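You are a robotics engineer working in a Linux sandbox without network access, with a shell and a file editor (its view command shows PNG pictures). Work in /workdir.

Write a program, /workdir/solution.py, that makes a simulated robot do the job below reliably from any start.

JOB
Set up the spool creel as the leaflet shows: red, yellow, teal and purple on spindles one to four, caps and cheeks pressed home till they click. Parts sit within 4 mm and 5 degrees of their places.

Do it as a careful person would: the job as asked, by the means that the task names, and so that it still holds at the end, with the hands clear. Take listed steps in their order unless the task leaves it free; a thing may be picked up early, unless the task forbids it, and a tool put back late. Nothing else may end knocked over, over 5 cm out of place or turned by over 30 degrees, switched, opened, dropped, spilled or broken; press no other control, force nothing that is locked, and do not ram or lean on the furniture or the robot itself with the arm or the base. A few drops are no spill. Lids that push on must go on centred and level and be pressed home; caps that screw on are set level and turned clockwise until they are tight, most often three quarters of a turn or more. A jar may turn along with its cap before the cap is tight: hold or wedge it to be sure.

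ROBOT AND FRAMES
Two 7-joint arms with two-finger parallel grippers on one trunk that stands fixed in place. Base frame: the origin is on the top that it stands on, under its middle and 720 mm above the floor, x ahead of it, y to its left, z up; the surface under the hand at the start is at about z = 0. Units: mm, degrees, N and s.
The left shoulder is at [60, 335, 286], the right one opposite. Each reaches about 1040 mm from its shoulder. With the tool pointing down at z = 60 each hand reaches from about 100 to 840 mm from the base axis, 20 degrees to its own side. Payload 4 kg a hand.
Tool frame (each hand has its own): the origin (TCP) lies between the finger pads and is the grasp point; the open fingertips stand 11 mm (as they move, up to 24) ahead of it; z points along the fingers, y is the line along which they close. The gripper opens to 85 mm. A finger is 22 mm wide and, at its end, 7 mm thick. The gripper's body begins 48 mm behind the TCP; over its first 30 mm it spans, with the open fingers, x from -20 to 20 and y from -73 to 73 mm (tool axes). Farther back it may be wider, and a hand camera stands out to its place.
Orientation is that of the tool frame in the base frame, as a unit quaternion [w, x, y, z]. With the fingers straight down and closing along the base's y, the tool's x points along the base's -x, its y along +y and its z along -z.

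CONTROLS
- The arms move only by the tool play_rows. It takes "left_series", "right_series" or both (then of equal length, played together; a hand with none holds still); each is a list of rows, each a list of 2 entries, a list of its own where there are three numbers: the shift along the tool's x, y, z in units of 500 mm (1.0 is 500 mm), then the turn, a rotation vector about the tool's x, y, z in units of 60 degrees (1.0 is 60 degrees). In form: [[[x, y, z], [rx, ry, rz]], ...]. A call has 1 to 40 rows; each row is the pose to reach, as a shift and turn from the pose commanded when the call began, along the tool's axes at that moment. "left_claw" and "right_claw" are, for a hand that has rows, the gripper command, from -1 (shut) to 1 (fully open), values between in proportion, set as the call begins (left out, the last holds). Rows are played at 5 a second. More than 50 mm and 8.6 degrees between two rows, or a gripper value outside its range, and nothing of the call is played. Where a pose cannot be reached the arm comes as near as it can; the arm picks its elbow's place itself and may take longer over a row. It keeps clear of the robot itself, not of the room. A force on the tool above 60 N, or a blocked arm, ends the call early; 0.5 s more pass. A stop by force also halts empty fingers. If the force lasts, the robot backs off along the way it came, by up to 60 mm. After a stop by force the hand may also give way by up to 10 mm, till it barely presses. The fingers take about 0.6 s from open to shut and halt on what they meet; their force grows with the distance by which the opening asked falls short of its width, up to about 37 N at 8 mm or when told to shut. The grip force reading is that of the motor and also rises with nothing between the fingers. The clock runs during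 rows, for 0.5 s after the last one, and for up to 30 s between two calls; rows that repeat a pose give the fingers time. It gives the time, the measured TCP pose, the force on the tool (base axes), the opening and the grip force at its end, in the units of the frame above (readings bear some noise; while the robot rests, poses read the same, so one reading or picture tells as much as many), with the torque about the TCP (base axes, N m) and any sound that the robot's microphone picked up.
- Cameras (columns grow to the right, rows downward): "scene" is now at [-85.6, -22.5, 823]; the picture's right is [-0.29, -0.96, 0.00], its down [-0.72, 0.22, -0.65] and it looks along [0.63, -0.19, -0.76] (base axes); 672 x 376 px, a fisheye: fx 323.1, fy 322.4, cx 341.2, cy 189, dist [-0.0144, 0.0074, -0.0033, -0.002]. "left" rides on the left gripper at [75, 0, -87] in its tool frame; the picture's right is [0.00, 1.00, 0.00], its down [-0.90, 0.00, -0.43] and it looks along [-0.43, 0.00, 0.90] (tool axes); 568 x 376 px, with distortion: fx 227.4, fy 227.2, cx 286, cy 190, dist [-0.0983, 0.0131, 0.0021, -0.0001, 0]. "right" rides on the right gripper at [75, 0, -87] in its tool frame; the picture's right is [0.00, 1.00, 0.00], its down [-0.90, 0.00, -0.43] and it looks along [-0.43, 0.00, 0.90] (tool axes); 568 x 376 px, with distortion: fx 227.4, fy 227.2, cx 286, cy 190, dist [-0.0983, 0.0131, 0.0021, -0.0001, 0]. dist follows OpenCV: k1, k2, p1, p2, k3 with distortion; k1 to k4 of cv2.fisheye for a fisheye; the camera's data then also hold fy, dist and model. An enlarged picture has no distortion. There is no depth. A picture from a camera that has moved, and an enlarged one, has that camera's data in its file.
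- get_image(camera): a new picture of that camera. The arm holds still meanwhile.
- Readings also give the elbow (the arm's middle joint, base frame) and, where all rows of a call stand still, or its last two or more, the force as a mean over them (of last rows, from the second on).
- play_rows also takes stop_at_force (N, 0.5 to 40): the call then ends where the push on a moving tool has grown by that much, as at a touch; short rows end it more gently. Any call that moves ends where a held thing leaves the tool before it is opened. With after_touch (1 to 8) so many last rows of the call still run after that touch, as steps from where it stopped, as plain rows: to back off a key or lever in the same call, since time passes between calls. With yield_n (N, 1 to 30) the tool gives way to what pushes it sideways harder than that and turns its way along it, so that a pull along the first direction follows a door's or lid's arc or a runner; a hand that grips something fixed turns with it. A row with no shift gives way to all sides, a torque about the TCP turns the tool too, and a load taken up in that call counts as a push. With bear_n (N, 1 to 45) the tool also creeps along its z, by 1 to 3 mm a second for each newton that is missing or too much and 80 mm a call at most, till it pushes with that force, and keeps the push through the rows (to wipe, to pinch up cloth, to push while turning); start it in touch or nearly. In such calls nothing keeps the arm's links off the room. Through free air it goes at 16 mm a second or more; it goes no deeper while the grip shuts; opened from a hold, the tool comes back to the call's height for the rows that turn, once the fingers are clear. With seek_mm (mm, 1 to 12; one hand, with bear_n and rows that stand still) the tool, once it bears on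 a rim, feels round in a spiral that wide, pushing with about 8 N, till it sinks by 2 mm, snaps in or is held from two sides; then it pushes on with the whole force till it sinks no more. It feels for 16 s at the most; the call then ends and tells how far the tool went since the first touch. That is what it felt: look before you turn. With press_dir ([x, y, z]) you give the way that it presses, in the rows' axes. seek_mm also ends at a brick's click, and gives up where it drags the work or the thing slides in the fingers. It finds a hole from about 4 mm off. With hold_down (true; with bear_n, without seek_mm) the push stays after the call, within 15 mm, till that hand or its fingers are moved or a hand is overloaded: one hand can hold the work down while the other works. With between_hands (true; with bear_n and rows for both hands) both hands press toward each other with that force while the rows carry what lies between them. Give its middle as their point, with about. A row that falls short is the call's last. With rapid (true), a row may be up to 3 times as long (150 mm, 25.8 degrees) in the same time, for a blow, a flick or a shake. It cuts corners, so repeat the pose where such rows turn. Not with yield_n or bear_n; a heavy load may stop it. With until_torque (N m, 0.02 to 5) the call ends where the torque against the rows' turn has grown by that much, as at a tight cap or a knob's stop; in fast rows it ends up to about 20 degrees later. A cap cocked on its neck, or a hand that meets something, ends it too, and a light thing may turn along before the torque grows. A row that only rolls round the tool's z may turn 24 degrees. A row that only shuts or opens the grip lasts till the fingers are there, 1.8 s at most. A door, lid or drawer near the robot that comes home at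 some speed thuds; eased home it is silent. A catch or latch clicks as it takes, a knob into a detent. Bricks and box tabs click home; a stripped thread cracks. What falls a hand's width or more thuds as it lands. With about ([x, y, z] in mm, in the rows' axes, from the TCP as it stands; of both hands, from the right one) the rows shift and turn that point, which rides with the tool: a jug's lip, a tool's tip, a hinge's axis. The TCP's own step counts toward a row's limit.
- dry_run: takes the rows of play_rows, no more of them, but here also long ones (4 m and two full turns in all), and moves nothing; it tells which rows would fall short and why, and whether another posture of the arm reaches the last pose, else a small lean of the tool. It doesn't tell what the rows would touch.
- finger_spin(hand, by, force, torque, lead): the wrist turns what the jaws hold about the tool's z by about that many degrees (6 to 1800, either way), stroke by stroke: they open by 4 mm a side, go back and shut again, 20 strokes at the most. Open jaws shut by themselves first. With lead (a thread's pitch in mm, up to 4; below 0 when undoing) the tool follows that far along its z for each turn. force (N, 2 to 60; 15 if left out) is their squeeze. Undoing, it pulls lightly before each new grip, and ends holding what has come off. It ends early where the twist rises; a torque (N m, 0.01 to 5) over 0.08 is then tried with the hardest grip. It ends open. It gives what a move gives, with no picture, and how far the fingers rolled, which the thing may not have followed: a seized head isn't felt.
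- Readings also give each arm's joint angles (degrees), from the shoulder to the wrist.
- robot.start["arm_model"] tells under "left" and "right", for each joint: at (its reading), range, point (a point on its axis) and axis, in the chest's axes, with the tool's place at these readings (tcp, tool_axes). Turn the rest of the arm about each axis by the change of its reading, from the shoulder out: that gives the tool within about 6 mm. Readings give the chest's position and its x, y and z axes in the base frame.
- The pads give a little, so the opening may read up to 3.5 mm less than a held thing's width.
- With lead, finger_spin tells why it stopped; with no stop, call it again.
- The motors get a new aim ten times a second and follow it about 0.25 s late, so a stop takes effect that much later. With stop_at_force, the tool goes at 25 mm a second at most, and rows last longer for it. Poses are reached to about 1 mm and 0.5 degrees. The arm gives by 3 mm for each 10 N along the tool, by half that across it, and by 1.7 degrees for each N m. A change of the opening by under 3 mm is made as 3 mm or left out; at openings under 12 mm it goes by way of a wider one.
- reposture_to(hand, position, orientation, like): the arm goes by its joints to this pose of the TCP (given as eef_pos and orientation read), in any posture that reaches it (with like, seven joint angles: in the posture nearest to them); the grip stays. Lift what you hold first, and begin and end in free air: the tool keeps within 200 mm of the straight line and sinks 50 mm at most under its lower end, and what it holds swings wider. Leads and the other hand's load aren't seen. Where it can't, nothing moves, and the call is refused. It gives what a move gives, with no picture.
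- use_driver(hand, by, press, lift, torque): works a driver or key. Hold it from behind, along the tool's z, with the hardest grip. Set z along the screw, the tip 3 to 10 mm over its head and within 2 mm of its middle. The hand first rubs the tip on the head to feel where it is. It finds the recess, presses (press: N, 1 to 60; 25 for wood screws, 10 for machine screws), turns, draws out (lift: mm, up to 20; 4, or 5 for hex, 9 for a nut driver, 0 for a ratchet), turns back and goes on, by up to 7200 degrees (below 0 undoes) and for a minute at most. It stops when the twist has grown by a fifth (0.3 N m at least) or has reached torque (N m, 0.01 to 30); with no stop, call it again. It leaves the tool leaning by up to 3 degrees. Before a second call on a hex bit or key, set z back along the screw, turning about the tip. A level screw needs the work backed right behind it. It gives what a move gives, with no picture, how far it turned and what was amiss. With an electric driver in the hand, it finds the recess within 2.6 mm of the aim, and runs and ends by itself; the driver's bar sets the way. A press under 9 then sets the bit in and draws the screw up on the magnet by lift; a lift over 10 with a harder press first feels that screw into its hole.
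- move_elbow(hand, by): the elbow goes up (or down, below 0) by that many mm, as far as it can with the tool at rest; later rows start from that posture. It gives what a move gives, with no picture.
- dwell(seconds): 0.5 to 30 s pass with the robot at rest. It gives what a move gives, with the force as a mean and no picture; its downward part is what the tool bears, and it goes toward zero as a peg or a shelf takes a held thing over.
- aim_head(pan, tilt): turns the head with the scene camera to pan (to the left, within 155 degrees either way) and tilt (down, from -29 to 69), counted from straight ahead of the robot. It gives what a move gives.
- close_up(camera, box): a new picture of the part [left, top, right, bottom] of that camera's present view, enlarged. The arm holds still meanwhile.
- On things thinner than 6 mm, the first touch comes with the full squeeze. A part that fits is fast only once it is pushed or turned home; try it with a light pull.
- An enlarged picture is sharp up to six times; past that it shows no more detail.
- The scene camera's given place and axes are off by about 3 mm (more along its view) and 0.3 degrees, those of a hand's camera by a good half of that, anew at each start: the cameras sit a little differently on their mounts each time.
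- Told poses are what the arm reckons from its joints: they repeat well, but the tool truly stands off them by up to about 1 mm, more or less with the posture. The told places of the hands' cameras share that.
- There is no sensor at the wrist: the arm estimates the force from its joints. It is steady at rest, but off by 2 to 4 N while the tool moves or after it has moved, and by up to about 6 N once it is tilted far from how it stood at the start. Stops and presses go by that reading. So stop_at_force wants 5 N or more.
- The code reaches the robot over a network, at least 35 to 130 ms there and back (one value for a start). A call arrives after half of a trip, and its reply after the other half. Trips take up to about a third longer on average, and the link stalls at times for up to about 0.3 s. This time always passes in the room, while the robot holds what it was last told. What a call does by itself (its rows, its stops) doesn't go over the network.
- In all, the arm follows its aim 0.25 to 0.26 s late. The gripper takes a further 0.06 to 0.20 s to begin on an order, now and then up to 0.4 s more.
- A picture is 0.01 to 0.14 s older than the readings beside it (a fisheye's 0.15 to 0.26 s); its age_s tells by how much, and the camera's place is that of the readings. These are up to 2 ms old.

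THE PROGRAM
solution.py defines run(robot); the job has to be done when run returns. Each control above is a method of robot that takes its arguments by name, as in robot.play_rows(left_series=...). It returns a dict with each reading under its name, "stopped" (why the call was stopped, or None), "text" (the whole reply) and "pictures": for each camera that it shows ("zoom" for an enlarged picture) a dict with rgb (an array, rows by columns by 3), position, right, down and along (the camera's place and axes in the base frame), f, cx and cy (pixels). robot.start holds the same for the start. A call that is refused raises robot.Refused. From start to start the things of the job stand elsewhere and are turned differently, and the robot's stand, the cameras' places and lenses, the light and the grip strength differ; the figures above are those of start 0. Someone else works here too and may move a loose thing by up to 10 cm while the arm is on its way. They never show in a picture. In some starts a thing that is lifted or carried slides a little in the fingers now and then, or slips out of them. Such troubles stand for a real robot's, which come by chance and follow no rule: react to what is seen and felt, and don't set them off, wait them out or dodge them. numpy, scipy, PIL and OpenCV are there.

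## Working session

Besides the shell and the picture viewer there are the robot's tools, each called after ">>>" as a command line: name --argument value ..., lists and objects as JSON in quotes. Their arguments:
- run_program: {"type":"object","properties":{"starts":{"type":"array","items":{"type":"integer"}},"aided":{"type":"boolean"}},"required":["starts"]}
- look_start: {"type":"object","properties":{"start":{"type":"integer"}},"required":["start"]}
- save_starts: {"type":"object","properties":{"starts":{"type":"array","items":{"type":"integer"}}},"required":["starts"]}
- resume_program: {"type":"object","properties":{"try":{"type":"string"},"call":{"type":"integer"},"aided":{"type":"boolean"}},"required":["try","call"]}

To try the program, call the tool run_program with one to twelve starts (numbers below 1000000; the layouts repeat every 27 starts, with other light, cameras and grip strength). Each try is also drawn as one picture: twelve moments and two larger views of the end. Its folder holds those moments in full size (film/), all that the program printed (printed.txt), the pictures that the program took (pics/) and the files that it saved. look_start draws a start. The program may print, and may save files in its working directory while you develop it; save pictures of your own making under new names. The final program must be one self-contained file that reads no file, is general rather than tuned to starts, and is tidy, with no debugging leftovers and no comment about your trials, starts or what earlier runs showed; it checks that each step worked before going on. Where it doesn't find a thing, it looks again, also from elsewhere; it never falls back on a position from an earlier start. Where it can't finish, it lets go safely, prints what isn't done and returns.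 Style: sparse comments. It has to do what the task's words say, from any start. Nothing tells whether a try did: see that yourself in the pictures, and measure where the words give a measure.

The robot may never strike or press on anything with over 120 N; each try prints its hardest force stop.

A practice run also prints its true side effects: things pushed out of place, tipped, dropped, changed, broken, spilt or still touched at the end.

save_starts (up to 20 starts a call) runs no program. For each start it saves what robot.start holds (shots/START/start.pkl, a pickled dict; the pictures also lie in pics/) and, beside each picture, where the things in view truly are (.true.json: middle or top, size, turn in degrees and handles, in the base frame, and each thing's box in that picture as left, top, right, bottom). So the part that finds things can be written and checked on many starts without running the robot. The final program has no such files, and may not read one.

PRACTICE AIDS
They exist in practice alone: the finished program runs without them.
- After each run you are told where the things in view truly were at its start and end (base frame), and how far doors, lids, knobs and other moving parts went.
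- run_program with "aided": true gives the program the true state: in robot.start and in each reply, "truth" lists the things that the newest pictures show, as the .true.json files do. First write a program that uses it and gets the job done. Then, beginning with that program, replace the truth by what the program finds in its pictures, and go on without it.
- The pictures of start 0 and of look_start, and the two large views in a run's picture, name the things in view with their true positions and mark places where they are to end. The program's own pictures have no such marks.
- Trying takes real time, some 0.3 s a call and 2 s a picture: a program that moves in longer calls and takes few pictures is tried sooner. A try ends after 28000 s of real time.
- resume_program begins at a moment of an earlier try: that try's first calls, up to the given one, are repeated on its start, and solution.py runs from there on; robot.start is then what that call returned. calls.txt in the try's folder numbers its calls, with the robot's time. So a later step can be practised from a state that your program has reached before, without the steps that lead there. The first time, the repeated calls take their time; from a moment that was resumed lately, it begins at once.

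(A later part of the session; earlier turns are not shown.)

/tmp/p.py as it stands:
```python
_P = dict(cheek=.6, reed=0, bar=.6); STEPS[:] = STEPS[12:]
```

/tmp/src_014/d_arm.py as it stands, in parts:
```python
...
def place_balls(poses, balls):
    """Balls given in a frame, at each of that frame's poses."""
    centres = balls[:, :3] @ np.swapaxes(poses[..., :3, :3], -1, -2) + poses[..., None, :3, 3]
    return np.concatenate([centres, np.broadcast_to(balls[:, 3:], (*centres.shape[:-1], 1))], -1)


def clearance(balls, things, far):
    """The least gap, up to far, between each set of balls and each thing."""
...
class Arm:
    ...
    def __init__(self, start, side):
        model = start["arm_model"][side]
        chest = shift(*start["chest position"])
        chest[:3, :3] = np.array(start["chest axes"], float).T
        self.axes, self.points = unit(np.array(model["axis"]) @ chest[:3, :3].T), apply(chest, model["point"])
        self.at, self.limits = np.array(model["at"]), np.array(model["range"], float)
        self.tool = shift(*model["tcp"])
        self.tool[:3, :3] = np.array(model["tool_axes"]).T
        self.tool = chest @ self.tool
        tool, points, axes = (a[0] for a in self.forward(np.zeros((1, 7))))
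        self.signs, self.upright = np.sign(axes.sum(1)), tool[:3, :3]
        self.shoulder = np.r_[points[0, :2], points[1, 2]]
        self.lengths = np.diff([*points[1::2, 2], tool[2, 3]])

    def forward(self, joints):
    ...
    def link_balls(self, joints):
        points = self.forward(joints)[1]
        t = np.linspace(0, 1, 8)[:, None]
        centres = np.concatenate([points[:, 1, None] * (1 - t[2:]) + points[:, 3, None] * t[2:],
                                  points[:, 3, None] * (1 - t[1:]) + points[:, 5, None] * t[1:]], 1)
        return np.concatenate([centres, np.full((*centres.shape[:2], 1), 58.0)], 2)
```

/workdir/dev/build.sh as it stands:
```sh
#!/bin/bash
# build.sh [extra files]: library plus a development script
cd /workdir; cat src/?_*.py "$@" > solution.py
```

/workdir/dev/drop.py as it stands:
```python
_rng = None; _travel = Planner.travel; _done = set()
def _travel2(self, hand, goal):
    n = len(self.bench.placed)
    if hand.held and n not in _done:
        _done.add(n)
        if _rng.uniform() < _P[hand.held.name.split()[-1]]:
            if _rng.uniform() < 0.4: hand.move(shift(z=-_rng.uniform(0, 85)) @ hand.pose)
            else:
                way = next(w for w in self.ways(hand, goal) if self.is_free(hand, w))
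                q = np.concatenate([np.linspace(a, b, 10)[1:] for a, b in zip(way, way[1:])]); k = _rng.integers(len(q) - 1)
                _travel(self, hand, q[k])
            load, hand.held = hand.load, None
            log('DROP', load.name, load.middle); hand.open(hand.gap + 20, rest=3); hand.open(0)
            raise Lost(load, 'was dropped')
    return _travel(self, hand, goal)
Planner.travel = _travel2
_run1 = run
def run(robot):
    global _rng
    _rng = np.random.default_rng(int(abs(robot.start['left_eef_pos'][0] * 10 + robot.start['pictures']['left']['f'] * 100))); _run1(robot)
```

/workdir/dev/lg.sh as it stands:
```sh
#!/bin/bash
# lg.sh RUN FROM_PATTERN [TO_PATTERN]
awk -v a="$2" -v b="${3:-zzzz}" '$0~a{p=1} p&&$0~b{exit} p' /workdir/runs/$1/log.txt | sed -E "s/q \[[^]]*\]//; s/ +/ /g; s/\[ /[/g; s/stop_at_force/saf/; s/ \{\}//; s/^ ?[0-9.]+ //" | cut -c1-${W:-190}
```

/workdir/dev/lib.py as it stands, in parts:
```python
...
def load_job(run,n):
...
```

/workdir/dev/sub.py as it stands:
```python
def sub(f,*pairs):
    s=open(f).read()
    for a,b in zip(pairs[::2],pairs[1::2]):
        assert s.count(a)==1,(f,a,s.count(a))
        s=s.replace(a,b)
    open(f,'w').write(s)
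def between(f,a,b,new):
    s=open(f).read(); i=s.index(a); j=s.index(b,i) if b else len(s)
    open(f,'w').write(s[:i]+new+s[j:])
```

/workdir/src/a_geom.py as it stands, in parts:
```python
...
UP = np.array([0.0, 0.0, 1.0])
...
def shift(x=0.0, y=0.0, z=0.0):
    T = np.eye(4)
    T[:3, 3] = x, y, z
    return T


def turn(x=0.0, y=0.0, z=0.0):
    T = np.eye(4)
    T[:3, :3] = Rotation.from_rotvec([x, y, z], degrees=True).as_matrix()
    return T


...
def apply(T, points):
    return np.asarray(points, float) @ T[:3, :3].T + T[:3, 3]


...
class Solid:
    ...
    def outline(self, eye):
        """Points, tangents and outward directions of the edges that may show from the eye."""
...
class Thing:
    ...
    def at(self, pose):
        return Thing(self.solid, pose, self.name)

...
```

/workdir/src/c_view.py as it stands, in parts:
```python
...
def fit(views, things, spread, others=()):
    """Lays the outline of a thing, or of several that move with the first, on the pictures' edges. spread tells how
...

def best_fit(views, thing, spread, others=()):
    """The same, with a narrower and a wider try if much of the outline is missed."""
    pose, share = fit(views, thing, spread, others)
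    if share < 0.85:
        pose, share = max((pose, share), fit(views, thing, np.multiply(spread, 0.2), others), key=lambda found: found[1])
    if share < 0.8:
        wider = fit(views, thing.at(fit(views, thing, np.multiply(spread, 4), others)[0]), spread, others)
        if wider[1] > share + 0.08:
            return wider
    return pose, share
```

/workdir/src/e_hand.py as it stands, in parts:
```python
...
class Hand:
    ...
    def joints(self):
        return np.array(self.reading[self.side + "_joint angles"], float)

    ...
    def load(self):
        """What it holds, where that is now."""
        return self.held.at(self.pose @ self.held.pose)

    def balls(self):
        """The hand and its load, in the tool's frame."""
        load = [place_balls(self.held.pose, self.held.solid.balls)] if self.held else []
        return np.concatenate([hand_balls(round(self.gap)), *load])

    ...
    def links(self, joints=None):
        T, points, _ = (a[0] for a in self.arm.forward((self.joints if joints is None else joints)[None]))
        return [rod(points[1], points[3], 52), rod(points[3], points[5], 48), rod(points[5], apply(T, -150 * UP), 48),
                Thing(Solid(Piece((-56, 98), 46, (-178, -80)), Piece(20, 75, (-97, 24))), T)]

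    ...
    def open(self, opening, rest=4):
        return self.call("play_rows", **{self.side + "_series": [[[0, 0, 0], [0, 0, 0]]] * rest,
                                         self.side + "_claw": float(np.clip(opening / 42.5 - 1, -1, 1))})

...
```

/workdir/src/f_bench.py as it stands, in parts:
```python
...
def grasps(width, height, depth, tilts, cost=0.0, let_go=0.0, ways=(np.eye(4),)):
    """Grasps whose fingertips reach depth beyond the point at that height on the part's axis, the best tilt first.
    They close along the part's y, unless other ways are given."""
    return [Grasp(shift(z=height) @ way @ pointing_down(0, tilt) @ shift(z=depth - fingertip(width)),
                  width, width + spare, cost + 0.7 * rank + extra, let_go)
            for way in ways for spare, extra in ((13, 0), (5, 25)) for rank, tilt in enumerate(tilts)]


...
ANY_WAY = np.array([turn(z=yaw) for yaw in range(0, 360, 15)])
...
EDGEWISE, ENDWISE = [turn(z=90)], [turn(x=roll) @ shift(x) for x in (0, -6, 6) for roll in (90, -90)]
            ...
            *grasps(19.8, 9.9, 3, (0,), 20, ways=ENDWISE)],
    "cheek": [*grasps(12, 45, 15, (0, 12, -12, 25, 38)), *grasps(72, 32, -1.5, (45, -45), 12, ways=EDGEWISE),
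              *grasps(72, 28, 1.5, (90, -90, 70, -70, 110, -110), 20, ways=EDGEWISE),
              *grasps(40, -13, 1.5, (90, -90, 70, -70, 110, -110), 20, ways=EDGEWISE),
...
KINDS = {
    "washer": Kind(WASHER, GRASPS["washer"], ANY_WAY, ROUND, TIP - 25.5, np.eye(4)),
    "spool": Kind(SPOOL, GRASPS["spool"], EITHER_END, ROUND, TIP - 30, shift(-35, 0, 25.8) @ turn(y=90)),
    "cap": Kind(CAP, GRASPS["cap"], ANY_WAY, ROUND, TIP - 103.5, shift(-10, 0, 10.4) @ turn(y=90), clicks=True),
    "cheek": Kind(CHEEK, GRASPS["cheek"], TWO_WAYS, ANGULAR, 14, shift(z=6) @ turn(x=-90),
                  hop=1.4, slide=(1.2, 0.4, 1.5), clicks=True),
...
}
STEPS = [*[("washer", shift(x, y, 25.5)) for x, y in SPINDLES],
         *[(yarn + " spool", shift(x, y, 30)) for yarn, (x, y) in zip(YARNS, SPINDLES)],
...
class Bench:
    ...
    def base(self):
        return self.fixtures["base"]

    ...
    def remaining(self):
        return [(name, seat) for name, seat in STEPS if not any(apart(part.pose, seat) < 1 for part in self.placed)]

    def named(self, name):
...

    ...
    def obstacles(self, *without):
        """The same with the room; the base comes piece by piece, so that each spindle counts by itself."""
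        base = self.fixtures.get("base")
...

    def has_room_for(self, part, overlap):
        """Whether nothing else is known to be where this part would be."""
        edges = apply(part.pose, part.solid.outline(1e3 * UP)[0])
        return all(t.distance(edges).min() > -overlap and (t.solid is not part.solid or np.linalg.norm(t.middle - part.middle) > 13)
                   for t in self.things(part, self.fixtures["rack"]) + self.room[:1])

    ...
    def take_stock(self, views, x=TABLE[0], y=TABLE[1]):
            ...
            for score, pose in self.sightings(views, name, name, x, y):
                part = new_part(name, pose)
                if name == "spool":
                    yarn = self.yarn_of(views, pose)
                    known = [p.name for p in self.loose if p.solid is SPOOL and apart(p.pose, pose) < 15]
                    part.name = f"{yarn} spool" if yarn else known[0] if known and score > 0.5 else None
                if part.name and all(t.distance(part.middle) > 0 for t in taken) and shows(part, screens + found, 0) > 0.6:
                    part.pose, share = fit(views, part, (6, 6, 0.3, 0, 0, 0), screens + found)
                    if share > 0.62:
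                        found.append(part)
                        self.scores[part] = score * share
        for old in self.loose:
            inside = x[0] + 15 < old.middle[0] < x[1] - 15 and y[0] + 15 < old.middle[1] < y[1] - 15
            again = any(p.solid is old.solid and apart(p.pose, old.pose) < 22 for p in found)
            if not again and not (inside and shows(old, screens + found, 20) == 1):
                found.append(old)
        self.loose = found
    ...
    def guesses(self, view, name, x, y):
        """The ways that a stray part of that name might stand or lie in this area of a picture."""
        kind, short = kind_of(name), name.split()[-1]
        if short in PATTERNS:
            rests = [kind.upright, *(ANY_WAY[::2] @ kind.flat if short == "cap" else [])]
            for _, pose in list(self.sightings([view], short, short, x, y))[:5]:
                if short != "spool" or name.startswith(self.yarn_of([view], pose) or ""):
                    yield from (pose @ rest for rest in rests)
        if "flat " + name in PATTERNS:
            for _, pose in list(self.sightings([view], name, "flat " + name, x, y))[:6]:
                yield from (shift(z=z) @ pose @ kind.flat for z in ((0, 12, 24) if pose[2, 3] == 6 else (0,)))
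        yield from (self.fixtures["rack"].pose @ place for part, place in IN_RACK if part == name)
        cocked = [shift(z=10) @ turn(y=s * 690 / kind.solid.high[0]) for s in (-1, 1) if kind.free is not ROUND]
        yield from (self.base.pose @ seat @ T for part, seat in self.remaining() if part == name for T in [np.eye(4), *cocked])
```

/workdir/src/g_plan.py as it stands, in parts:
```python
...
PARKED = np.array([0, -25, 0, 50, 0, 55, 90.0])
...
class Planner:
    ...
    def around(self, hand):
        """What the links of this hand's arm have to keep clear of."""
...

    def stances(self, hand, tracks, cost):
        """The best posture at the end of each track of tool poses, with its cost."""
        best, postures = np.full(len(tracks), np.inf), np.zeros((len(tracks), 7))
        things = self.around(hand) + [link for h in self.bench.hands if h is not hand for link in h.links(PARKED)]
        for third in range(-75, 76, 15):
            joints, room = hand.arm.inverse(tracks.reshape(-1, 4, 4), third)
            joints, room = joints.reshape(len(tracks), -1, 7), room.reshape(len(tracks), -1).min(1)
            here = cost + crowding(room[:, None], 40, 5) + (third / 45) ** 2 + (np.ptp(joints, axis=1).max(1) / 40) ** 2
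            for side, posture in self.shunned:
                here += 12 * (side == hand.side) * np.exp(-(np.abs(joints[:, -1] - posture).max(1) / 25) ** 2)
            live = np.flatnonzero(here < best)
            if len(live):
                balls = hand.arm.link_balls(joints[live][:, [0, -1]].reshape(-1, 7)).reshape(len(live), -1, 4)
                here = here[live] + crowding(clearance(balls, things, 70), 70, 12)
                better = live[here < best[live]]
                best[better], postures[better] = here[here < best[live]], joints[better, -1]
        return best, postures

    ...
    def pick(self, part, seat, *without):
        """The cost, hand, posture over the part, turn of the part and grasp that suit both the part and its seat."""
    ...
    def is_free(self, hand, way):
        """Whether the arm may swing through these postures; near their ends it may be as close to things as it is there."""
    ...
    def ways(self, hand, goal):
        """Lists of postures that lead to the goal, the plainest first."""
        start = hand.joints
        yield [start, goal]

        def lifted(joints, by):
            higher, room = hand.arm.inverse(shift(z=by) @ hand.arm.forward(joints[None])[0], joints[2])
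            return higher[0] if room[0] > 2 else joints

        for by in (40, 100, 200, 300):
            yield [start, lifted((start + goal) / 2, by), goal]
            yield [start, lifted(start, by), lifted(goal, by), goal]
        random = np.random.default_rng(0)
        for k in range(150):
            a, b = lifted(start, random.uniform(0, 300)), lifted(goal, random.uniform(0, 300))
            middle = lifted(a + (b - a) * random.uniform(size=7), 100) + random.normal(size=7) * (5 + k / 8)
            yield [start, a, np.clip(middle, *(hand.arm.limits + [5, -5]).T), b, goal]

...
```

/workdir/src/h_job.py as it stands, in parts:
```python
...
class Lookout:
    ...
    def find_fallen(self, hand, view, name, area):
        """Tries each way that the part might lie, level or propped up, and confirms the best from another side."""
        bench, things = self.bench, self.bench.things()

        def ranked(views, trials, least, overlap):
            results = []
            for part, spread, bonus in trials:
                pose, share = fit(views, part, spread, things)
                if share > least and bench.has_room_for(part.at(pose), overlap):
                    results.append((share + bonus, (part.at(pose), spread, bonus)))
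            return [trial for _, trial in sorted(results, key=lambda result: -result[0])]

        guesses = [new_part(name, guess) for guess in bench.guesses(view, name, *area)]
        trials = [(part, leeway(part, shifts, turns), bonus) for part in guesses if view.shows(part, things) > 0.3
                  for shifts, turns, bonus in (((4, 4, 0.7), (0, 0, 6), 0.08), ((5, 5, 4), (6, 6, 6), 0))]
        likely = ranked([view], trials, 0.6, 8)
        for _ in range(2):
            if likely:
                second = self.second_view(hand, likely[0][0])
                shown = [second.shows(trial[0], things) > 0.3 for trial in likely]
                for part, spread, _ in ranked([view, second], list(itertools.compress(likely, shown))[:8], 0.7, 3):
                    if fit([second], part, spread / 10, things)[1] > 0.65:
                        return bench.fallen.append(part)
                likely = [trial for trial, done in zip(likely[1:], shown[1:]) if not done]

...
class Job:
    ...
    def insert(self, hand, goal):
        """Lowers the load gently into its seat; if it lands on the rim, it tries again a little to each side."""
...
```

```bash
cd /workdir && python3 - <<'E'
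import sys; sys.path.insert(0,'dev')
from sub import *
between('src/c_view.py','def best_fit(',None,'''def best_fit(views, thing, spread, others=()):
    """The same, with narrower and wider tries if much of the outline is missed."""
    def best_from(starts, spread):
        return max((fit(views, thing.at(start), spread, others) for start in starts), key=lambda found: found[1])

    pose, share = fit(views, thing, spread, others)
    if share < 0.85:
        pose, share = max((pose, share), best_from([thing.pose], np.multiply(spread, 0.2)), key=lambda found: found[1])
    if share < 0.8:
        lengthwise = [pose @ shift(x) for x in (-24, -16, -8, 8, 16, 24) if thing.solid.long]
        wider = best_from([fit(views, thing, np.multiply(spread, 4), others)[0], *lengthwise], spread)
        if wider[1] > share + 0.08:
            return wider
    return pose, share
''')
sub('src/c_view.py','''    def best_from(starts, spread):
        return max((fit(views, thing.at(start), spread, others) for start in starts), key=lambda found: found[1])

''','','best_from([thing.pose], np.multiply(spread, 0.2))','fit(views, thing, np.multiply(spread, 0.2), others)',
'''        lengthwise = [pose @ shift(x) for x in (-24, -16, -8, 8, 16, 24) if thing.solid.long]
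        wider = best_from([fit(views, thing, np.multiply(spread, 4), others)[0], *lengthwise], spread)
''','''        starts = [fit(views, thing, np.multiply(spread, 4), others)[0]]
        starts += [pose @ shift(x) for x in (-24, -16, -8, 8, 16, 24) if thing.solid.radius > 100]
        wider = max((fit(views, thing.at(start), spread, others) for start in starts), key=lambda found: found[1])
''')
sub('src/f_bench.py','''*grasps(72, 32, -1.5, (45, -45), 12, ways=EDGEWISE),
''','''*grasps(12, 28, -10, (45, -45, 55, -55), 12),
              *grasps(72, 32, -1.5, (45, -45, 135, -135), 12, ways=EDGEWISE),
''',
'''            rests = [kind.upright, *(ANY_WAY[::2] @ kind.flat if short == "cap" else [])]
''','''            rests = [kind.upright, *ALSO_RESTS.get(short, ())]
''',
'''STEPS = [*[("washer"''','''ALSO_RESTS = {"cap": ANY_WAY[::2] @ KINDS["cap"].flat,
              "cheek": [shift(z=36) @ turn(y=angle) @ shift(z=-22.6) for angle in (90, -90, 180)]}
STEPS = [*[("washer"''',
'''        """Whether nothing else is known to be where this part would be."""
        edges = apply(part.pose, part.solid.outline(1e3 * UP)[0])
        return all(''','''        """Whether this part would be over the table, and nothing else is known to be there."""
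        edges = apply(part.pose, part.solid.outline(1e3 * UP)[0])
        return self.on_top(part) and all(''',
'''    def has_room_for(''','''    def on_top(self, part):
        return np.abs(self.spots - part.middle)[:, :2].max(1).min() < 70

    def has_room_for(''',
'if share > 0.62:','if share > 0.62 and self.on_top(part):')
sub('src/h_job.py','''                for part, spread, _ in ranked([view, second], list(itertools.compress(likely, shown))[:8], 0.7, 3):
''','''                closer = ranked([view, second], list(itertools.compress(likely, shown))[:8], 0.6, 8)
                for part, spread, _ in ranked([view, second], closer, 0.7, 3):
''')
sub('src/g_plan.py','''            yield [start, lifted(start, by), lifted(goal, by), goal]
''','''            yield [start, lifted(start, by), lifted(goal, by), goal]
        for a, b in itertools.product((100, 250), repeat=2):
            yield [start, lifted(start, a), np.r_[start[0], PARKED[1:]], np.r_[goal[0], PARKED[1:]], lifted(goal, b), goal]
''','''(np.ptp(joints, axis=1).max(1) / 40) ** 2
''','''(np.ptp(joints, axis=1).max(1) / 40) ** 2
            here += (joints[:, -1, 0] / 100) ** 6
''')
E
cat > /tmp/t5.py <<'E'
from lib import *
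def setq(h,q,gap):
    T=h.arm.forward(q[None])[0][0]; h.reading.update({h.side+'_eef_pos':T[:3,3],h.side+'_orientation':np.roll(Rotation.from_matrix(T[:3,:3]).as_quat(),1),h.side+'_joint angles':q,h.side+'_finger_gap':gap})
job=load_job('026_start31',184); pl=job.planner
for hi,a,g in ((0,[70,36,-19,89,13,58,88],[144,67,75,90,-21,59,102]),(0,[3,46,-45,91,14,87,-33],[141.4,67.5,75,95.4,-9.7,63,-91]),(1,[133,26,-3,132,31,64,14],[20,20,0,100,0,60,0])):
    for h in job.hands: setq(h,PARKED,30)
    h=job.hands[hi]; setq(h,np.array(a,float),79); g=np.array(g,float)
    print([i for i,w in enumerate(pl.ways(h,g)) if pl.is_free(h,w)], h.arm.forward(g[None])[1][0,[3,5]])
E
dev/py /tmp/t5.py
```

```text
[] [[-249.3    92.9   444.63]
 [ -99.58 -171.6   363.94]]
[] [[-239.29   78.25  441.23]
 [ -56.53 -160.54  349.22]]
[] [[ 197.16 -285.72  681.26]
 [ 450.73 -186.44  524.05]]
```

```bash
cd /workdir && cat >> /tmp/t5.py <<'E'
    for i,w in enumerate(pl.ways(h,g)):
        if i in (9,12): print([pl.is_free(h,[a,b]) for a,b in zip(w,w[1:])])
    for q1 in (60,90,110,130,150):
        q=np.r_[q1,PARKED[1:]]; other=[l for o in job.hands if o is not h for l in o.links()]
        print(q1,clearance(place_balls(h.arm.forward(q[None])[0],h.balls()),job.bench.obstacles()+other,99).min(),clearance(h.arm.link_balls(q[None]),pl.around(h)+other,99).min(), end='; ')
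    print()
E
dev/py /tmp/t5.py
```

```text
[] [[-249.3    92.9   444.63]
 [ -99.58 -171.6   363.94]]
[True, True, True, False, True]
[True, True, True, False, False]
60 99.0 99.0; 90 99.0 99.0; 110 72.12186009893624 99.0; 130 70.92245764928191 99.0; 150 99.0 99.0; 
[] [[-239.29   78.25  441.23]
 [ -56.53 -160.54  349.22]]
[True, True, True, False, True]
[True, True, True, False, True]
60 99.0 99.0; 90 99.0 99.0; 110 72.12186009893624 99.0; 130 70.92245764928191 99.0; 150 99.0 99.0; 
[] [[ 197.16 -285.72  681.26]
 [ 450.73 -186.44  524.05]]
[True, False, True, True, True]
[False, False, True, True, True]
60 99.0 99.0; 90 99.0 99.0; 110 72.06537822109125 99.0; 130 70.82203956404996 99.0; 150 99.0 99.0; 
```

```bash
cd /workdir && python3 - <<'E'
import sys; sys.path.insert(0,'dev')
from sub import *
sub('src/g_plan.py','''        for a, b in itertools.product((100, 250), repeat=2):
            yield [start, lifted(start, a), np.r_[start[0], PARKED[1:]], np.r_[goal[0], PARKED[1:]], lifted(goal, b), goal]
''','','''            here += (joints[:, -1, 0] / 100) ** 6
''','')
sub('src/d_arm.py','''        self.tool = shift(*model["tcp"])
''','''        self.limits[0] = -125, 125      # farther round, the arm gets behind the mast
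        self.tool = shift(*model["tcp"])
''')
E
python3 -c "
import pickle; d=pickle.load(open('runs/026_start31/state/0.pkl','rb')); print(d['start']['arm_model']['left']['range'])"
cat > /tmp/t6.py <<'E'
from lib import *
# all normal picks still feasible?
import collections
bad=0;n=0;worst=collections.defaultdict(float)
for run in sorted(os.listdir('/workdir/runs')):
    if run[:3] not in ('021','022') : continue
    for f in glob.glob(f'/workdir/runs/{run}/state/*'):
        job=load_job(run,int(os.path.basename(f)[:-4])); b=job.bench
        if 'base' not in b.fixtures: continue
        name,seat=b.remaining()[0]
        for part in b.named(name)[:1]:
            c,*p=job.planner.pick(part,b.base.pose@seat); n+=1; worst[name]=max(worst[name],c)
            if not np.isfinite(c) or p[3].cost>=12: print(run,f[-8:],name,part.middle,c,p and (p[3].width,p[3].cost))
print(n,dict(worst))
E
time dev/py /tmp/t6.py
```

```text
[[-175.0, 175.0], [-126.0, 126.0], [-175.0, 175.0], [2.0, 145.0], [-175.0, 175.0], [-117.0, 117.0], [-175.0, 175.0]]
021_start10 e/77.pkl washer [361.86 198.68  18.47] 23.3092297098252 (38, 12.0)
021_start12 e/56.pkl washer [344.99 523.43  18.52] 25.67472903375434 (38, 12.0)
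021_start14 e/77.pkl washer [453.53 522.18  18.42] 23.147549497784198 (38, 12.0)
021_start14 e/56.pkl washer [398.06 522.35  18.5 ] 24.241110659872252 (38, 12.0)
021_start15 e/52.pkl washer [401.27 302.49  18.51] 24.32831351146728 (38, 12.0)
021_start9 e/76.pkl washer [352.94 212.23  18.38] 23.138364901643218 (38, 12.0)
022_start10 e/76.pkl washer [361.88 198.72  18.49] 23.29727811334332 (38, 12.0)
022_start15 e/53.pkl washer [401.17 302.94  18.49] 24.344861197895362 (38, 12.0)
022_start9 e/80.pkl washer [299.16 212.16  18.41] 24.42365744406169 (38, 12.0)
206 {'washer': np.float64(27.21377366198644), 'cheek': np.float64(16.331226157696772), 'cap': np.float64(24.62771787960443), 'bar': np.float64(32.892545545378184), 'yellow spool': np.float64(3.8586892474031784), 'reed': np.float64(8.314892959243112), 'purple spool': np.float64(4.013095322027707), 'teal spool': np.float64(4.028412356841049), 'red spool': np.float64(3.897062103300335)}
real	1m0.563s
user	0m57.835s
sys	0m2.873s
```

```bash
cd /workdir && W=200 dev/lg.sh 026_start32 '#227 !!' '#329' | grep -E 'fit|!!|pick|insert 0|exam' | head -50
```

```text
#227 !! fetch Hiccup there is no room for the fingers at the bar
#227 pick 0.2s (np.float64(50.6), 'left', [58.0, 42.0, -60.0, 93.0, 39.0, 68.0, 148.0], 'spin', 180, 'tilt', 0, 'w', 9.5)
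#231 fit 138 fetch* bar share 0.77 moved [1.45 -1.16 -1.06 0. -0. 0.1 ] at [35.08 -141.92 2.68] 85.3 err [1.08 1.08 -5.32]
#231 fit 139 fetch* bar share 0.75 moved [1.04 -1.13 0.01 0. -0. 0.08] at [35.01 -142.32 3.76] 85.2 err [1.01 0.68 -4.24]
#231 fit 140 fetch* bar share 0.77 moved [1.45 -1.17 -1.75 0. -0. 0.1 ] at [35.09 -141.91 2. ] 85.3 err [1.09 1.09 -6. ]
#231 fit 141 fetch* bar share 0.77 moved [-0. -0. -0.06 0. -0. 0. ] at [35.09 -141.92 1.93] 85.3 err [1.09 1.08 -6.07]
#233 fit 142 fetch* bar share 0.83 moved [0.49 0.12 0.01 0. -0. 0.04] at [35. -141.42 2.7 ] 85.3 err [1. 1.58 -5.3 ]
#233 fit 143 fetch* bar share 0.83 moved [0.36 0.12 0. -0. -0. 0.05] at [34.99 -141.55 2.68] 85.3 err [0.99 1.45 -5.32]
#239 fit 144 check_load* bar share 0.59 moved [-0.91 0.73 0.2 0. -0.16 0.81] at [164.95 -105.21 151.58] -95.0 err [2.95 1.79 -5.42]
#239 fit 145 check_load* bar share 0.53 moved [-0.1 -0.1 0.01 0. -0.01 0.01] at [164.15 -105.94 151.11] -95.7 err [2.15 1.06 -5.89]
#239 fit 146 check_load* bar share 0.68 moved [13.16 2.68 -1.34 -0.01 3.34 1.97] at [165.9 -119.45 150.83] -92.7 err [3.9 -12.45 -6.17]
#239 fit 147 check_load* bar share 0.67 moved [0.07 -0.04 -0.07 -0. 0.28 0.01] at [165.88 -119.52 150.74] -92.6 err [3.88 -12.52 -6.26]
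#240 fit 148 fitted base share 0.92 moved [0.88 -0.6 0.37 0.03 -0.03 -0.01] at [203.3 -133.21 0.37] -95.6 err [0.27 -0.18 0.17]
#242 fit 149 check_load* bar share 0.81 moved [0.27 -0.14 -0.17 -0. 0.17 -0.02] at [163.32 -105.33 152.01] -95.6 err [3.32 -13.33 -6.99]
#242 fit 150 check_load* bar share 0.81 moved [0.07 -0.03 -0. 0. 0.01 0.01] at [163.4 -105.14 152.19] -95.6 err [3.4 -13.14 -6.81]
#243 fit 151 fitted base share 0.91 moved [-0.03 0.17 0.18 0.02 -0.01 0.06] at [203.47 -133.2 0.18] -95.6 err [0.46 -0.19 -0.02]
#248 insert 0.0s height 6.0
#251 fit 152 examine* bar share 0.85 moved [0.08 1.6 1.07 0. -0.51 0.45] at [144.34 -127.52 66.57] -95.1 err [1.34 -12.52 -9.43]
#251 fit 153 examine* bar share 0.68 moved [0.05 0.89 0.32 -0. -0.05 0.03] at [143.64 -127.42 65.82] -95.5 err [0.64 -12.42 -10.18]
#253 fit 154 examine* bar share 0.64 moved [0.25 1.71 -0.21 0. 0.32 0.45] at [144.43 -127.7 65.29] -95.1 err [1.43 -12.7 -10.71]
#253 fit 155 examine* bar share 0.48 moved [0.04 0.46 0.24 -0. 0.04 -0.11] at [143.21 -127.37 65.74] -95.7 err [0.21 -12.37 -10.26]
#253 fit 156 examine* bar share 0.77 moved [0.5 -0.05 12.21 0.02 -6.54 -0.49] at [142.66 -127.78 77.71] -96.1 err [-0.34 -12.78 1.71]
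#253 fit 157 examine* bar share 0.78 moved [0.08 0.05 -0.1 -0. -0.03 0.04] at [142.7 -127.87 77.62] -96.0 err [-0.3 -12.87 1.62]
#253 examine 1.1s off 12.1 bar
#253 !! attempt Hiccup the bar doesn't sit in its place
#253 pick 0.4s (np.float64(50.0), 'left', [71.0, 40.0, -45.0, 94.0, 52.0, 80.0, 138.0], 'spin', 0, 'tilt', 12, 'w', 9.5)
#256 fit 158 fetch* bar share 0.90 moved [-0.81 0.23 0.52 -0. -0.87 0.02] at [143.02 -127.04 78.05] -96.0 err [0.02 -12.04 2.05]
#258 fit 159 fetch* bar share 0.87 moved [1.85 -0.25 1.08 0. -2.13 -1.07] at [142.59 -128.69 79.36] -97.1 err [-0.41 -13.69 3.36]
#264 fit 160 check_load* bar share 0.67 moved [-0.87 0.63 -0.04 0. -0.22 -0.44] at [166.18 -106.9 152.33] -96.1 err [-0.82 -13.9 0.33]
#264 fit 161 check_load* bar share 0.69 moved [-0.07 0.15 0.01 -0. 0.01 0.05] at [165.65 -107.65 152.15] -95.6 err [-1.35 -14.65 0.15]
#264 fit 162 check_load* bar share 0.77 moved [1.66 0.38 -3.15 -0.02 -5.23 -0.75] at [167.16 -109.54 149.47] -98.7 err [0.16 -16.54 -2.53]
#264 fit 163 check_load* bar share 0.75 moved [0.16 0.03 -0.1 0. -0.3 0.03] at [167.2 -109.71 149.41] -98.8 err [0.2 -16.71 -2.59]
#265 fit 164 fitted base share 0.89 moved [-0.08 0.06 0.22 0.02 -0.03 -0.15] at [203.54 -133.12 0.22] -95.7 err [0.52 -0.1 0.02]
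#311 !! insert Awkward the bar doesn't find its way in
#318 pick 0.0s (np.float64(22.0), 'left', [-14.0, 32.0, -30.0, 96.0, 18.0, 57.0, 67.0], 'spin', 0, 'tilt', 0, 'w', 9.5)
#321 fit 165 fetch* bar share 0.51 moved [-0.94 -0.98 -0.19 0. 0. 0.93] at [520.98 279.06 8.11] 90.9 err [1.98 15.06 0.11]
#321 fit 166 fetch* bar share 0.53 moved [-0.56 -0.94 -0. -0. 0. 0.89] at [520.94 279.44 8.3 ] 90.9 err [1.94 15.44 0.3 ]
#321 fit 167 fetch* bar share 0.72 moved [-14.47 -1.25 0.4 0. -0. 0.76] at [521.25 265.53 8.7 ] 90.8 err [2.25 1.53 0.7 ]
#321 fit 168 fetch* bar share 0.71 moved [-0.01 -0. 0.03 0. -0. -0. ] at [521.25 265.53 8.72] 90.8 err [2.25 1.53 0.72]
#323 fit 169 fetch* bar share 0.64 moved [0.13 0.46 -0.22 0. -0. 0. ] at [520.79 265.65 8.5 ] 90.8 err [1.79 1.65 0.5 ]
#323 fit 170 fetch* bar share 0.63 moved [0.16 0.43 -0.03 0. -0. -0.01] at [520.82 265.68 8.69] 90.7 err [1.82 1.68 0.69]
#323 fit 171 fetch* bar share 0.64 moved [0.11 0.48 -0.34 0. -0. 0.01] at [520.77 265.63 8.38] 90.8 err [1.77 1.63 0.38]
#323 fit 172 fetch* bar share 0.64 moved [0. -0.03 -0.01 0. -0. -0.03] at [520.8 265.64 8.37] 90.7 err [1.8 1.64 0.37]
#323 !! fetch Lost the bar doesn't show clearly
#326 fit 173 ranked bar share 0.92 moved [-6.45 -0.71 0.01 0. 0. 0.5 ] at [520.7 265.87 8.31] 90.5 err [1.7 1.87 0.31]
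#326 fit 174 ranked bar share 0.92 moved [-6.08 -0.78 0.28 0. 0.85 0.69] at [520.77 266.25 8.58] 90.7 err [1.77 2.25 0.58]
#326 fit 175 ranked bar share 0.87 moved [-12.36 0.1 -2.82 0.01 6.98 2.29] at [519.89 271.96 5.48] 92.3 err [0.89 7.96 -2.52]
#328 fit 176 ranked bar share 0.91 moved [-0.4 -0.01 0.05 0. 0. 0.13] at [520.71 265.48 8.36] 90.6 err [1.71 1.48 0.36]
#328 fit 177 ranked bar share 0.90 moved [-0.57 0.04 -0.27 -0. -0.53 -0.19] at [520.73 265.67 8.32] 90.5 err [1.73 1.67 0.32]
#328 fit 178 find_fallen bar share 0.89 moved [-0.08 -0.03 -0.01 0. 0. 0.03] at [520.75 265.39 8.35] 90.7 err [1.75 1.39 0.35]
```

```bash
cd /workdir && echo "_P = dict(washer=.3, spool=.45, cap=.45); STEPS[:] = STEPS[:12]" > /tmp/p.py; dev/build.sh dev/log.py dev/drop.py /tmp/p.py
```

```text
(no output)
```

>>> run_program --starts '[28,29,30,37,38]' --aided true

```text
start 28: the program ran to its end; ended at 1050 s after 514 calls; force stops 0; side effects: none; picture: runs/027_start28/film.png
truly, at the start (base frame, mm): creel base middle [247.0, -164.0, 58.0], turned 98.0 degrees; felt brake washer middle [248.0, 219.0, 19.0], turned -94.0 degrees; red yarn spool middle [125.0, 65.0, 35.0], turned -139.0 degrees; felt brake washer middle [302.0, 215.0, 19.0], turned -94.0 degrees; yellow yarn spool middle [254.0, 63.0, 35.0], turned 51.0 degrees; felt brake washer middle [356.0, 211.0, 19.0], turned -94.0 degrees; teal yarn spool middle [510.0, 88.0, 35.0], turned -104.0 degrees; felt brake washer middle [410.0, 207.0, 19.0], turned -94.0 degrees; purple yarn spool middle [428.0, 61.0, 35.0], turned -25.0 degrees; tension bar middle [319.0, -486.0, 21.0], turned -87.0 degrees; tension bar middle [322.0, -541.0, 21.0], turned -87.0 degrees; reed middle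 [326.0, -597.0, 47.0], turned 3.0 degrees; stop cap middle [477.0, 226.0, 10.0], turned -26.0 degrees; stop cap middle [109.0, 254.0, 10.0], turned -82.0 degrees; stop cap middle [389.0, 369.0, 10.0], turned 95.0 degrees; stop cap middle [173.0, 151.0, 10.0], turned 41.0 degrees
truly, at the end (base frame, mm): creel base middle [247.0, -164.0, 58.0], turned 98.0 degrees; red yarn spool middle [215.0, -274.0, 65.0], turned -142.0 degrees; yellow yarn spool middle [206.0, -206.0, 65.0], turned 42.0 degrees; felt brake washer middle [214.0, -275.0, 28.0], turned -75.0 degrees; teal yarn spool middle [196.0, -136.0, 65.0], turned 171.0 degrees; felt brake washer middle [196.0, -136.0, 28.0], turned 21.0 degrees; purple yarn spool middle [187.0, -67.0, 65.0], turned 24.0 degrees; tension bar middle [319.0, -486.0, 21.0], turned -87.0 degrees; tension bar middle [322.0, -541.0, 21.0], turned -87.0 degrees; reed middle [326.0, -597.0, 47.0], turned 3.0 degrees; stop cap middle [196.0, -136.0, 113.0], turned 90.0 degrees; stop cap middle [205.0, -205.0, 113.0], turned -19.0 degrees; stop cap middle [187.0, -67.0, 113.0], turned -40.0 degrees; stop cap middle [215.0, -275.0, 113.0], turned 109.0 degrees; slotted cheek middle [250.0, -421.0, 43.0], turned -87.0 degrees; slotted cheek middle [360.0, -414.0, 43.0], turned -87.0 degrees
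The creel is set up.
sim 1050 s, 514 calls, cpu 46

start 29: the program ran to its end; ended at 1221 s after 516 calls; force stops 0; side effects: none; picture: runs/027_start29/film.png
truly, at the start (base frame, mm): creel base middle [178.0, -84.0, 58.0], turned -89.0 degrees; felt brake washer middle [244.0, 312.0, 19.0], turned -90.0 degrees; red yarn spool middle [328.0, 12.0, 35.0], turned 36.0 degrees; felt brake washer middle [298.0, 312.0, 19.0], turned -90.0 degrees; yellow yarn spool middle [392.0, 145.0, 35.0], turned 176.0 degrees; felt brake washer middle [352.0, 312.0, 19.0], turned -90.0 degrees; teal yarn spool middle [174.0, 209.0, 35.0], turned 172.0 degrees; felt brake washer middle [406.0, 312.0, 19.0], turned -90.0 degrees; purple yarn spool middle [171.0, 372.0, 35.0], turned 98.0 degrees; tension bar middle [299.0, -391.0, 21.0], turned -95.0 degrees; tension bar middle [294.0, -445.0, 21.0], turned -95.0 degrees; reed middle [290.0, -501.0, 47.0], turned -5.0 degrees; stop cap middle [340.0, 425.0, 10.0], turned -79.0 degrees; stop cap middle [257.0, 245.0, 10.0], turned 30.0 degrees; stop cap middle [243.0, 430.0, 10.0], turned -171.0 degrees; stop cap middle [482.0, 331.0, 10.0], turned 49.0 degrees
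truly, at the end (base frame, mm): creel base middle [178.0, -84.0, 58.0], turned -89.0 degrees; felt brake washer middle [227.0, -188.0, 28.0], turned -47.0 degrees; red yarn spool middle [224.0, 21.0, 65.0], turned 67.0 degrees; felt brake washer middle [224.0, 21.0, 28.0], turned -92.0 degrees; yellow yarn spool middle [226.0, -48.0, 65.0], turned 4.0 degrees; felt brake washer middle [225.0, -48.0, 28.0], turned -89.0 degrees; teal yarn spool middle [227.0, -118.0, 65.0], turned -142.0 degrees; felt brake washer middle [226.0, -118.0, 28.0], turned -153.0 degrees; purple yarn spool middle [227.0, -188.0, 65.0], turned -126.0 degrees; tension bar middle [299.0, -391.0, 21.0], turned -95.0 degrees; tension bar middle [294.0, -445.0, 21.0], turned -95.0 degrees; reed middle [290.0, -501.0, 47.0], turned -5.0 degrees; stop cap middle [225.0, -48.0, 113.0], turned 97.0 degrees; stop cap middle [224.0, 22.0, 113.0], turned 61.0 degrees; stop cap middle [243.0, 430.0, 10.0], turned -171.0 degrees; stop cap middle [428.0, -257.0, 10.0], turned 135.0 degrees
Stopped: the cap lies where the fingers can't take it.
Not done: cap, cap.
sim 1221 s, 516 calls, cpu 108

start 30: the program ran to its end; ended at 2047 s after 1129 calls; force stops 0; side effects: none; picture: runs/027_start30/film.png
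truly, at the start (base frame, mm): creel base middle [338.0, 94.0, 58.0], turned -90.0 degrees; felt brake washer middle [244.0, 462.0, 19.0], turned -90.0 degrees; red yarn spool middle [179.0, 242.0, 35.0], turned 104.0 degrees; felt brake washer middle [298.0, 462.0, 19.0], turned -90.0 degrees; yellow yarn spool middle [264.0, 338.0, 35.0], turned 65.0 degrees; felt brake washer middle [352.0, 462.0, 19.0], turned -90.0 degrees; teal yarn spool middle [171.0, 117.0, 35.0], turned -57.0 degrees; felt brake washer middle [406.0, 462.0, 19.0], turned -90.0 degrees; purple yarn spool middle [262.0, 611.0, 35.0], turned -137.0 degrees; tension bar middle [271.0, -238.0, 21.0], turned -76.0 degrees; tension bar middle [284.0, -291.0, 21.0], turned -76.0 degrees; reed middle [297.0, -345.0, 47.0], turned 14.0 degrees; stop cap middle [338.0, 300.0, 10.0], turned -146.0 degrees; stop cap middle [369.0, 369.0, 10.0], turned -12.0 degrees; stop cap middle [362.0, 609.0, 10.0], turned -31.0 degrees; stop cap middle [586.0, 420.0, 10.0], turned 137.0 degrees
truly, at the end (base frame, mm): creel base middle [338.0, 94.0, 58.0], turned -90.0 degrees; felt brake washer middle [386.0, -11.0, 28.0], turned 137.0 degrees; red yarn spool middle [384.0, 198.0, 65.0], turned 83.0 degrees; felt brake washer middle [385.0, 200.0, 28.0], turned -36.0 degrees; yellow yarn spool middle [384.0, 128.0, 65.0], turned 19.0 degrees; felt brake washer middle [385.0, 59.0, 28.0], turned 164.0 degrees; teal yarn spool middle [386.0, 59.0, 65.0], turned -94.0 degrees; felt brake washer middle [385.0, 129.0, 28.0], turned -133.0 degrees; purple yarn spool middle [386.0, -10.0, 65.0], turned 175.0 degrees; tension bar middle [271.0, -238.0, 21.0], turned -76.0 degrees; tension bar middle [284.0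, -291.0, 21.0], turned -76.0 degrees; reed middle [297.0, -345.0, 47.0], turned 14.0 degrees; stop cap middle [385.0, 59.0, 114.0], turned 140.0 degrees; stop cap middle [160.0, 0.0, 10.0], turned 81.0 degrees; stop cap middle [385.0, 129.0, 113.0], turned -6.0 degrees; stop cap middle [385.0, 199.0, 113.0], turned 107.0 degrees
Stopped: the cap doesn't find its way in.
Not done: cap.
sim 2046 s, 1129 calls, cpu 71

start 37: the program ran to its end; ended at 945 s after 503 calls; force stops 0; side effects: none; picture: runs/027_start37/film.png
truly, at the start (base frame, mm): creel base middle [332.0, -171.0, 58.0], turned -88.0 degrees; felt brake washer middle [308.0, 192.0, 19.0], turned -82.0 degrees; red yarn spool middle [175.0, -60.0, 35.0], turned -172.0 degrees; felt brake washer middle [362.0, 199.0, 19.0], turned -82.0 degrees; yellow yarn spool middle [136.0, 192.0, 35.0], turned -55.0 degrees; felt brake washer middle [415.0, 207.0, 19.0], turned -82.0 degrees; teal yarn spool middle [262.0, 368.0, 35.0], turned -140.0 degrees; felt brake washer middle [469.0, 214.0, 19.0], turned -82.0 degrees; purple yarn spool middle [173.0, 42.0, 35.0], turned 171.0 degrees; tension bar middle [304.0, -487.0, 21.0], turned -89.0 degrees; tension bar middle [305.0, -542.0, 21.0], turned -89.0 degrees; reed middle [306.0, -598.0, 47.0], turned 1.0 degrees; stop cap middle [209.0, 105.0, 10.0], turned 88.0 degrees; stop cap middle [310.0, 88.0, 10.0], turned 116.0 degrees; stop cap middle [356.0, 61.0, 10.0], turned 15.0 degrees; stop cap middle [313.0, 39.0, 10.0], turned 51.0 degrees
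truly, at the end (base frame, mm): creel base middle [332.0, -171.0, 58.0], turned -88.0 degrees; felt brake washer middle [380.0, -205.0, 28.0], turned -155.0 degrees; red yarn spool middle [375.0, -65.0, 65.0], turned -125.0 degrees; felt brake washer middle [378.0, -134.0, 28.0], turned 81.0 degrees; yellow yarn spool middle [377.0, -135.0, 65.0], turned -104.0 degrees; felt brake washer middle [382.0, -275.0, 28.0], turned -89.0 degrees; teal yarn spool middle [380.0, -206.0, 65.0], turned 71.0 degrees; felt brake washer middle [376.0, -65.0, 28.0], turned -98.0 degrees; purple yarn spool middle [381.0, -274.0, 65.0], turned 89.0 degrees; tension bar middle [304.0, -487.0, 21.0], turned -89.0 degrees; tension bar middle [305.0, -542.0, 21.0], turned -89.0 degrees; reed middle [306.0, -598.0, 47.0], turned 1.0 degrees; stop cap middle [375.0, -65.0, 113.0], turned 15.0 degrees; stop cap middle [380.0, -205.0, 113.0], turned 90.0 degrees; stop cap middle [382.0, -275.0, 113.0], turned -13.0 degrees; stop cap middle [377.0, -135.0, 113.0], turned 7.0 degrees
The creel is set up.
sim 945 s, 503 calls, cpu 40

start 38: the program ran to its end; ended at 1262 s after 537 calls; force stops 0; side effects: none; picture: runs/027_start38/film.png
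truly, at the start (base frame, mm): creel base middle [233.0, 10.0, 58.0], turned -5.0 degrees; felt brake washer middle [162.0, 326.0, 19.0], turned -90.0 degrees; red yarn spool middle [571.0, 144.0, 35.0], turned 104.0 degrees; felt brake washer middle [216.0, 326.0, 19.0], turned -90.0 degrees; yellow yarn spool middle [243.0, -177.0, 35.0], turned -78.0 degrees; felt brake washer middle [270.0, 326.0, 19.0], turned -90.0 degrees; teal yarn spool middle [443.0, 459.0, 35.0], turned 18.0 degrees; felt brake washer middle [324.0, 327.0, 19.0], turned -90.0 degrees; purple yarn spool middle [427.0, 257.0, 35.0], turned 26.0 degrees; tension bar middle [325.0, -325.0, 21.0], turned -94.0 degrees; tension bar middle [322.0, -380.0, 21.0], turned -94.0 degrees; reed middle [318.0, -436.0, 47.0], turned -4.0 degrees; stop cap middle [588.0, 271.0, 10.0], turned -127.0 degrees; stop cap middle [86.0, 149.0, 10.0], turned 81.0 degrees; stop cap middle [290.0, 194.0, 10.0], turned 47.0 degrees; stop cap middle [185.0, 202.0, 10.0], turned 124.0 degrees
truly, at the end (base frame, mm): creel base middle [233.0, 10.0, 58.0], turned -5.0 degrees; felt brake washer middle [342.0, 49.0, 28.0], turned -119.0 degrees; red yarn spool middle [133.0, 66.0, 65.0], turned 64.0 degrees; yellow yarn spool middle [203.0, 59.0, 65.0], turned 0.0 degrees; teal yarn spool middle [272.0, 54.0, 65.0], turned 16.0 degrees; felt brake washer middle [202.0, 59.0, 28.0], turned 150.0 degrees; purple yarn spool middle [457.0, -168.0, 24.0], turned 123.0 degrees; tension bar middle [325.0, -325.0, 21.0], turned -94.0 degrees; tension bar middle [322.0, -380.0, 21.0], turned -94.0 degrees; reed middle [318.0, -436.0, 47.0], turned -4.0 degrees; stop cap middle [588.0, 271.0, 10.0], turned -127.0 degrees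; stop cap middle [86.0, 149.0, 10.0], turned 81.0 degrees; stop cap middle [290.0, 194.0, 10.0], turned 47.0 degrees; stop cap middle [185.0, 202.0, 10.0], turned 124.0 degrees; slotted cheek middle [265.0, -252.0, 43.0], turned -94.0 degrees; slotted cheek middle [375.0, -259.0, 43.0], turned -94.0 degrees
Stopped: no purple spool is to be seen.
Not done: purple spool, cap, cap, cap, cap.
sim 1262 s, 537 calls, cpu 94
```

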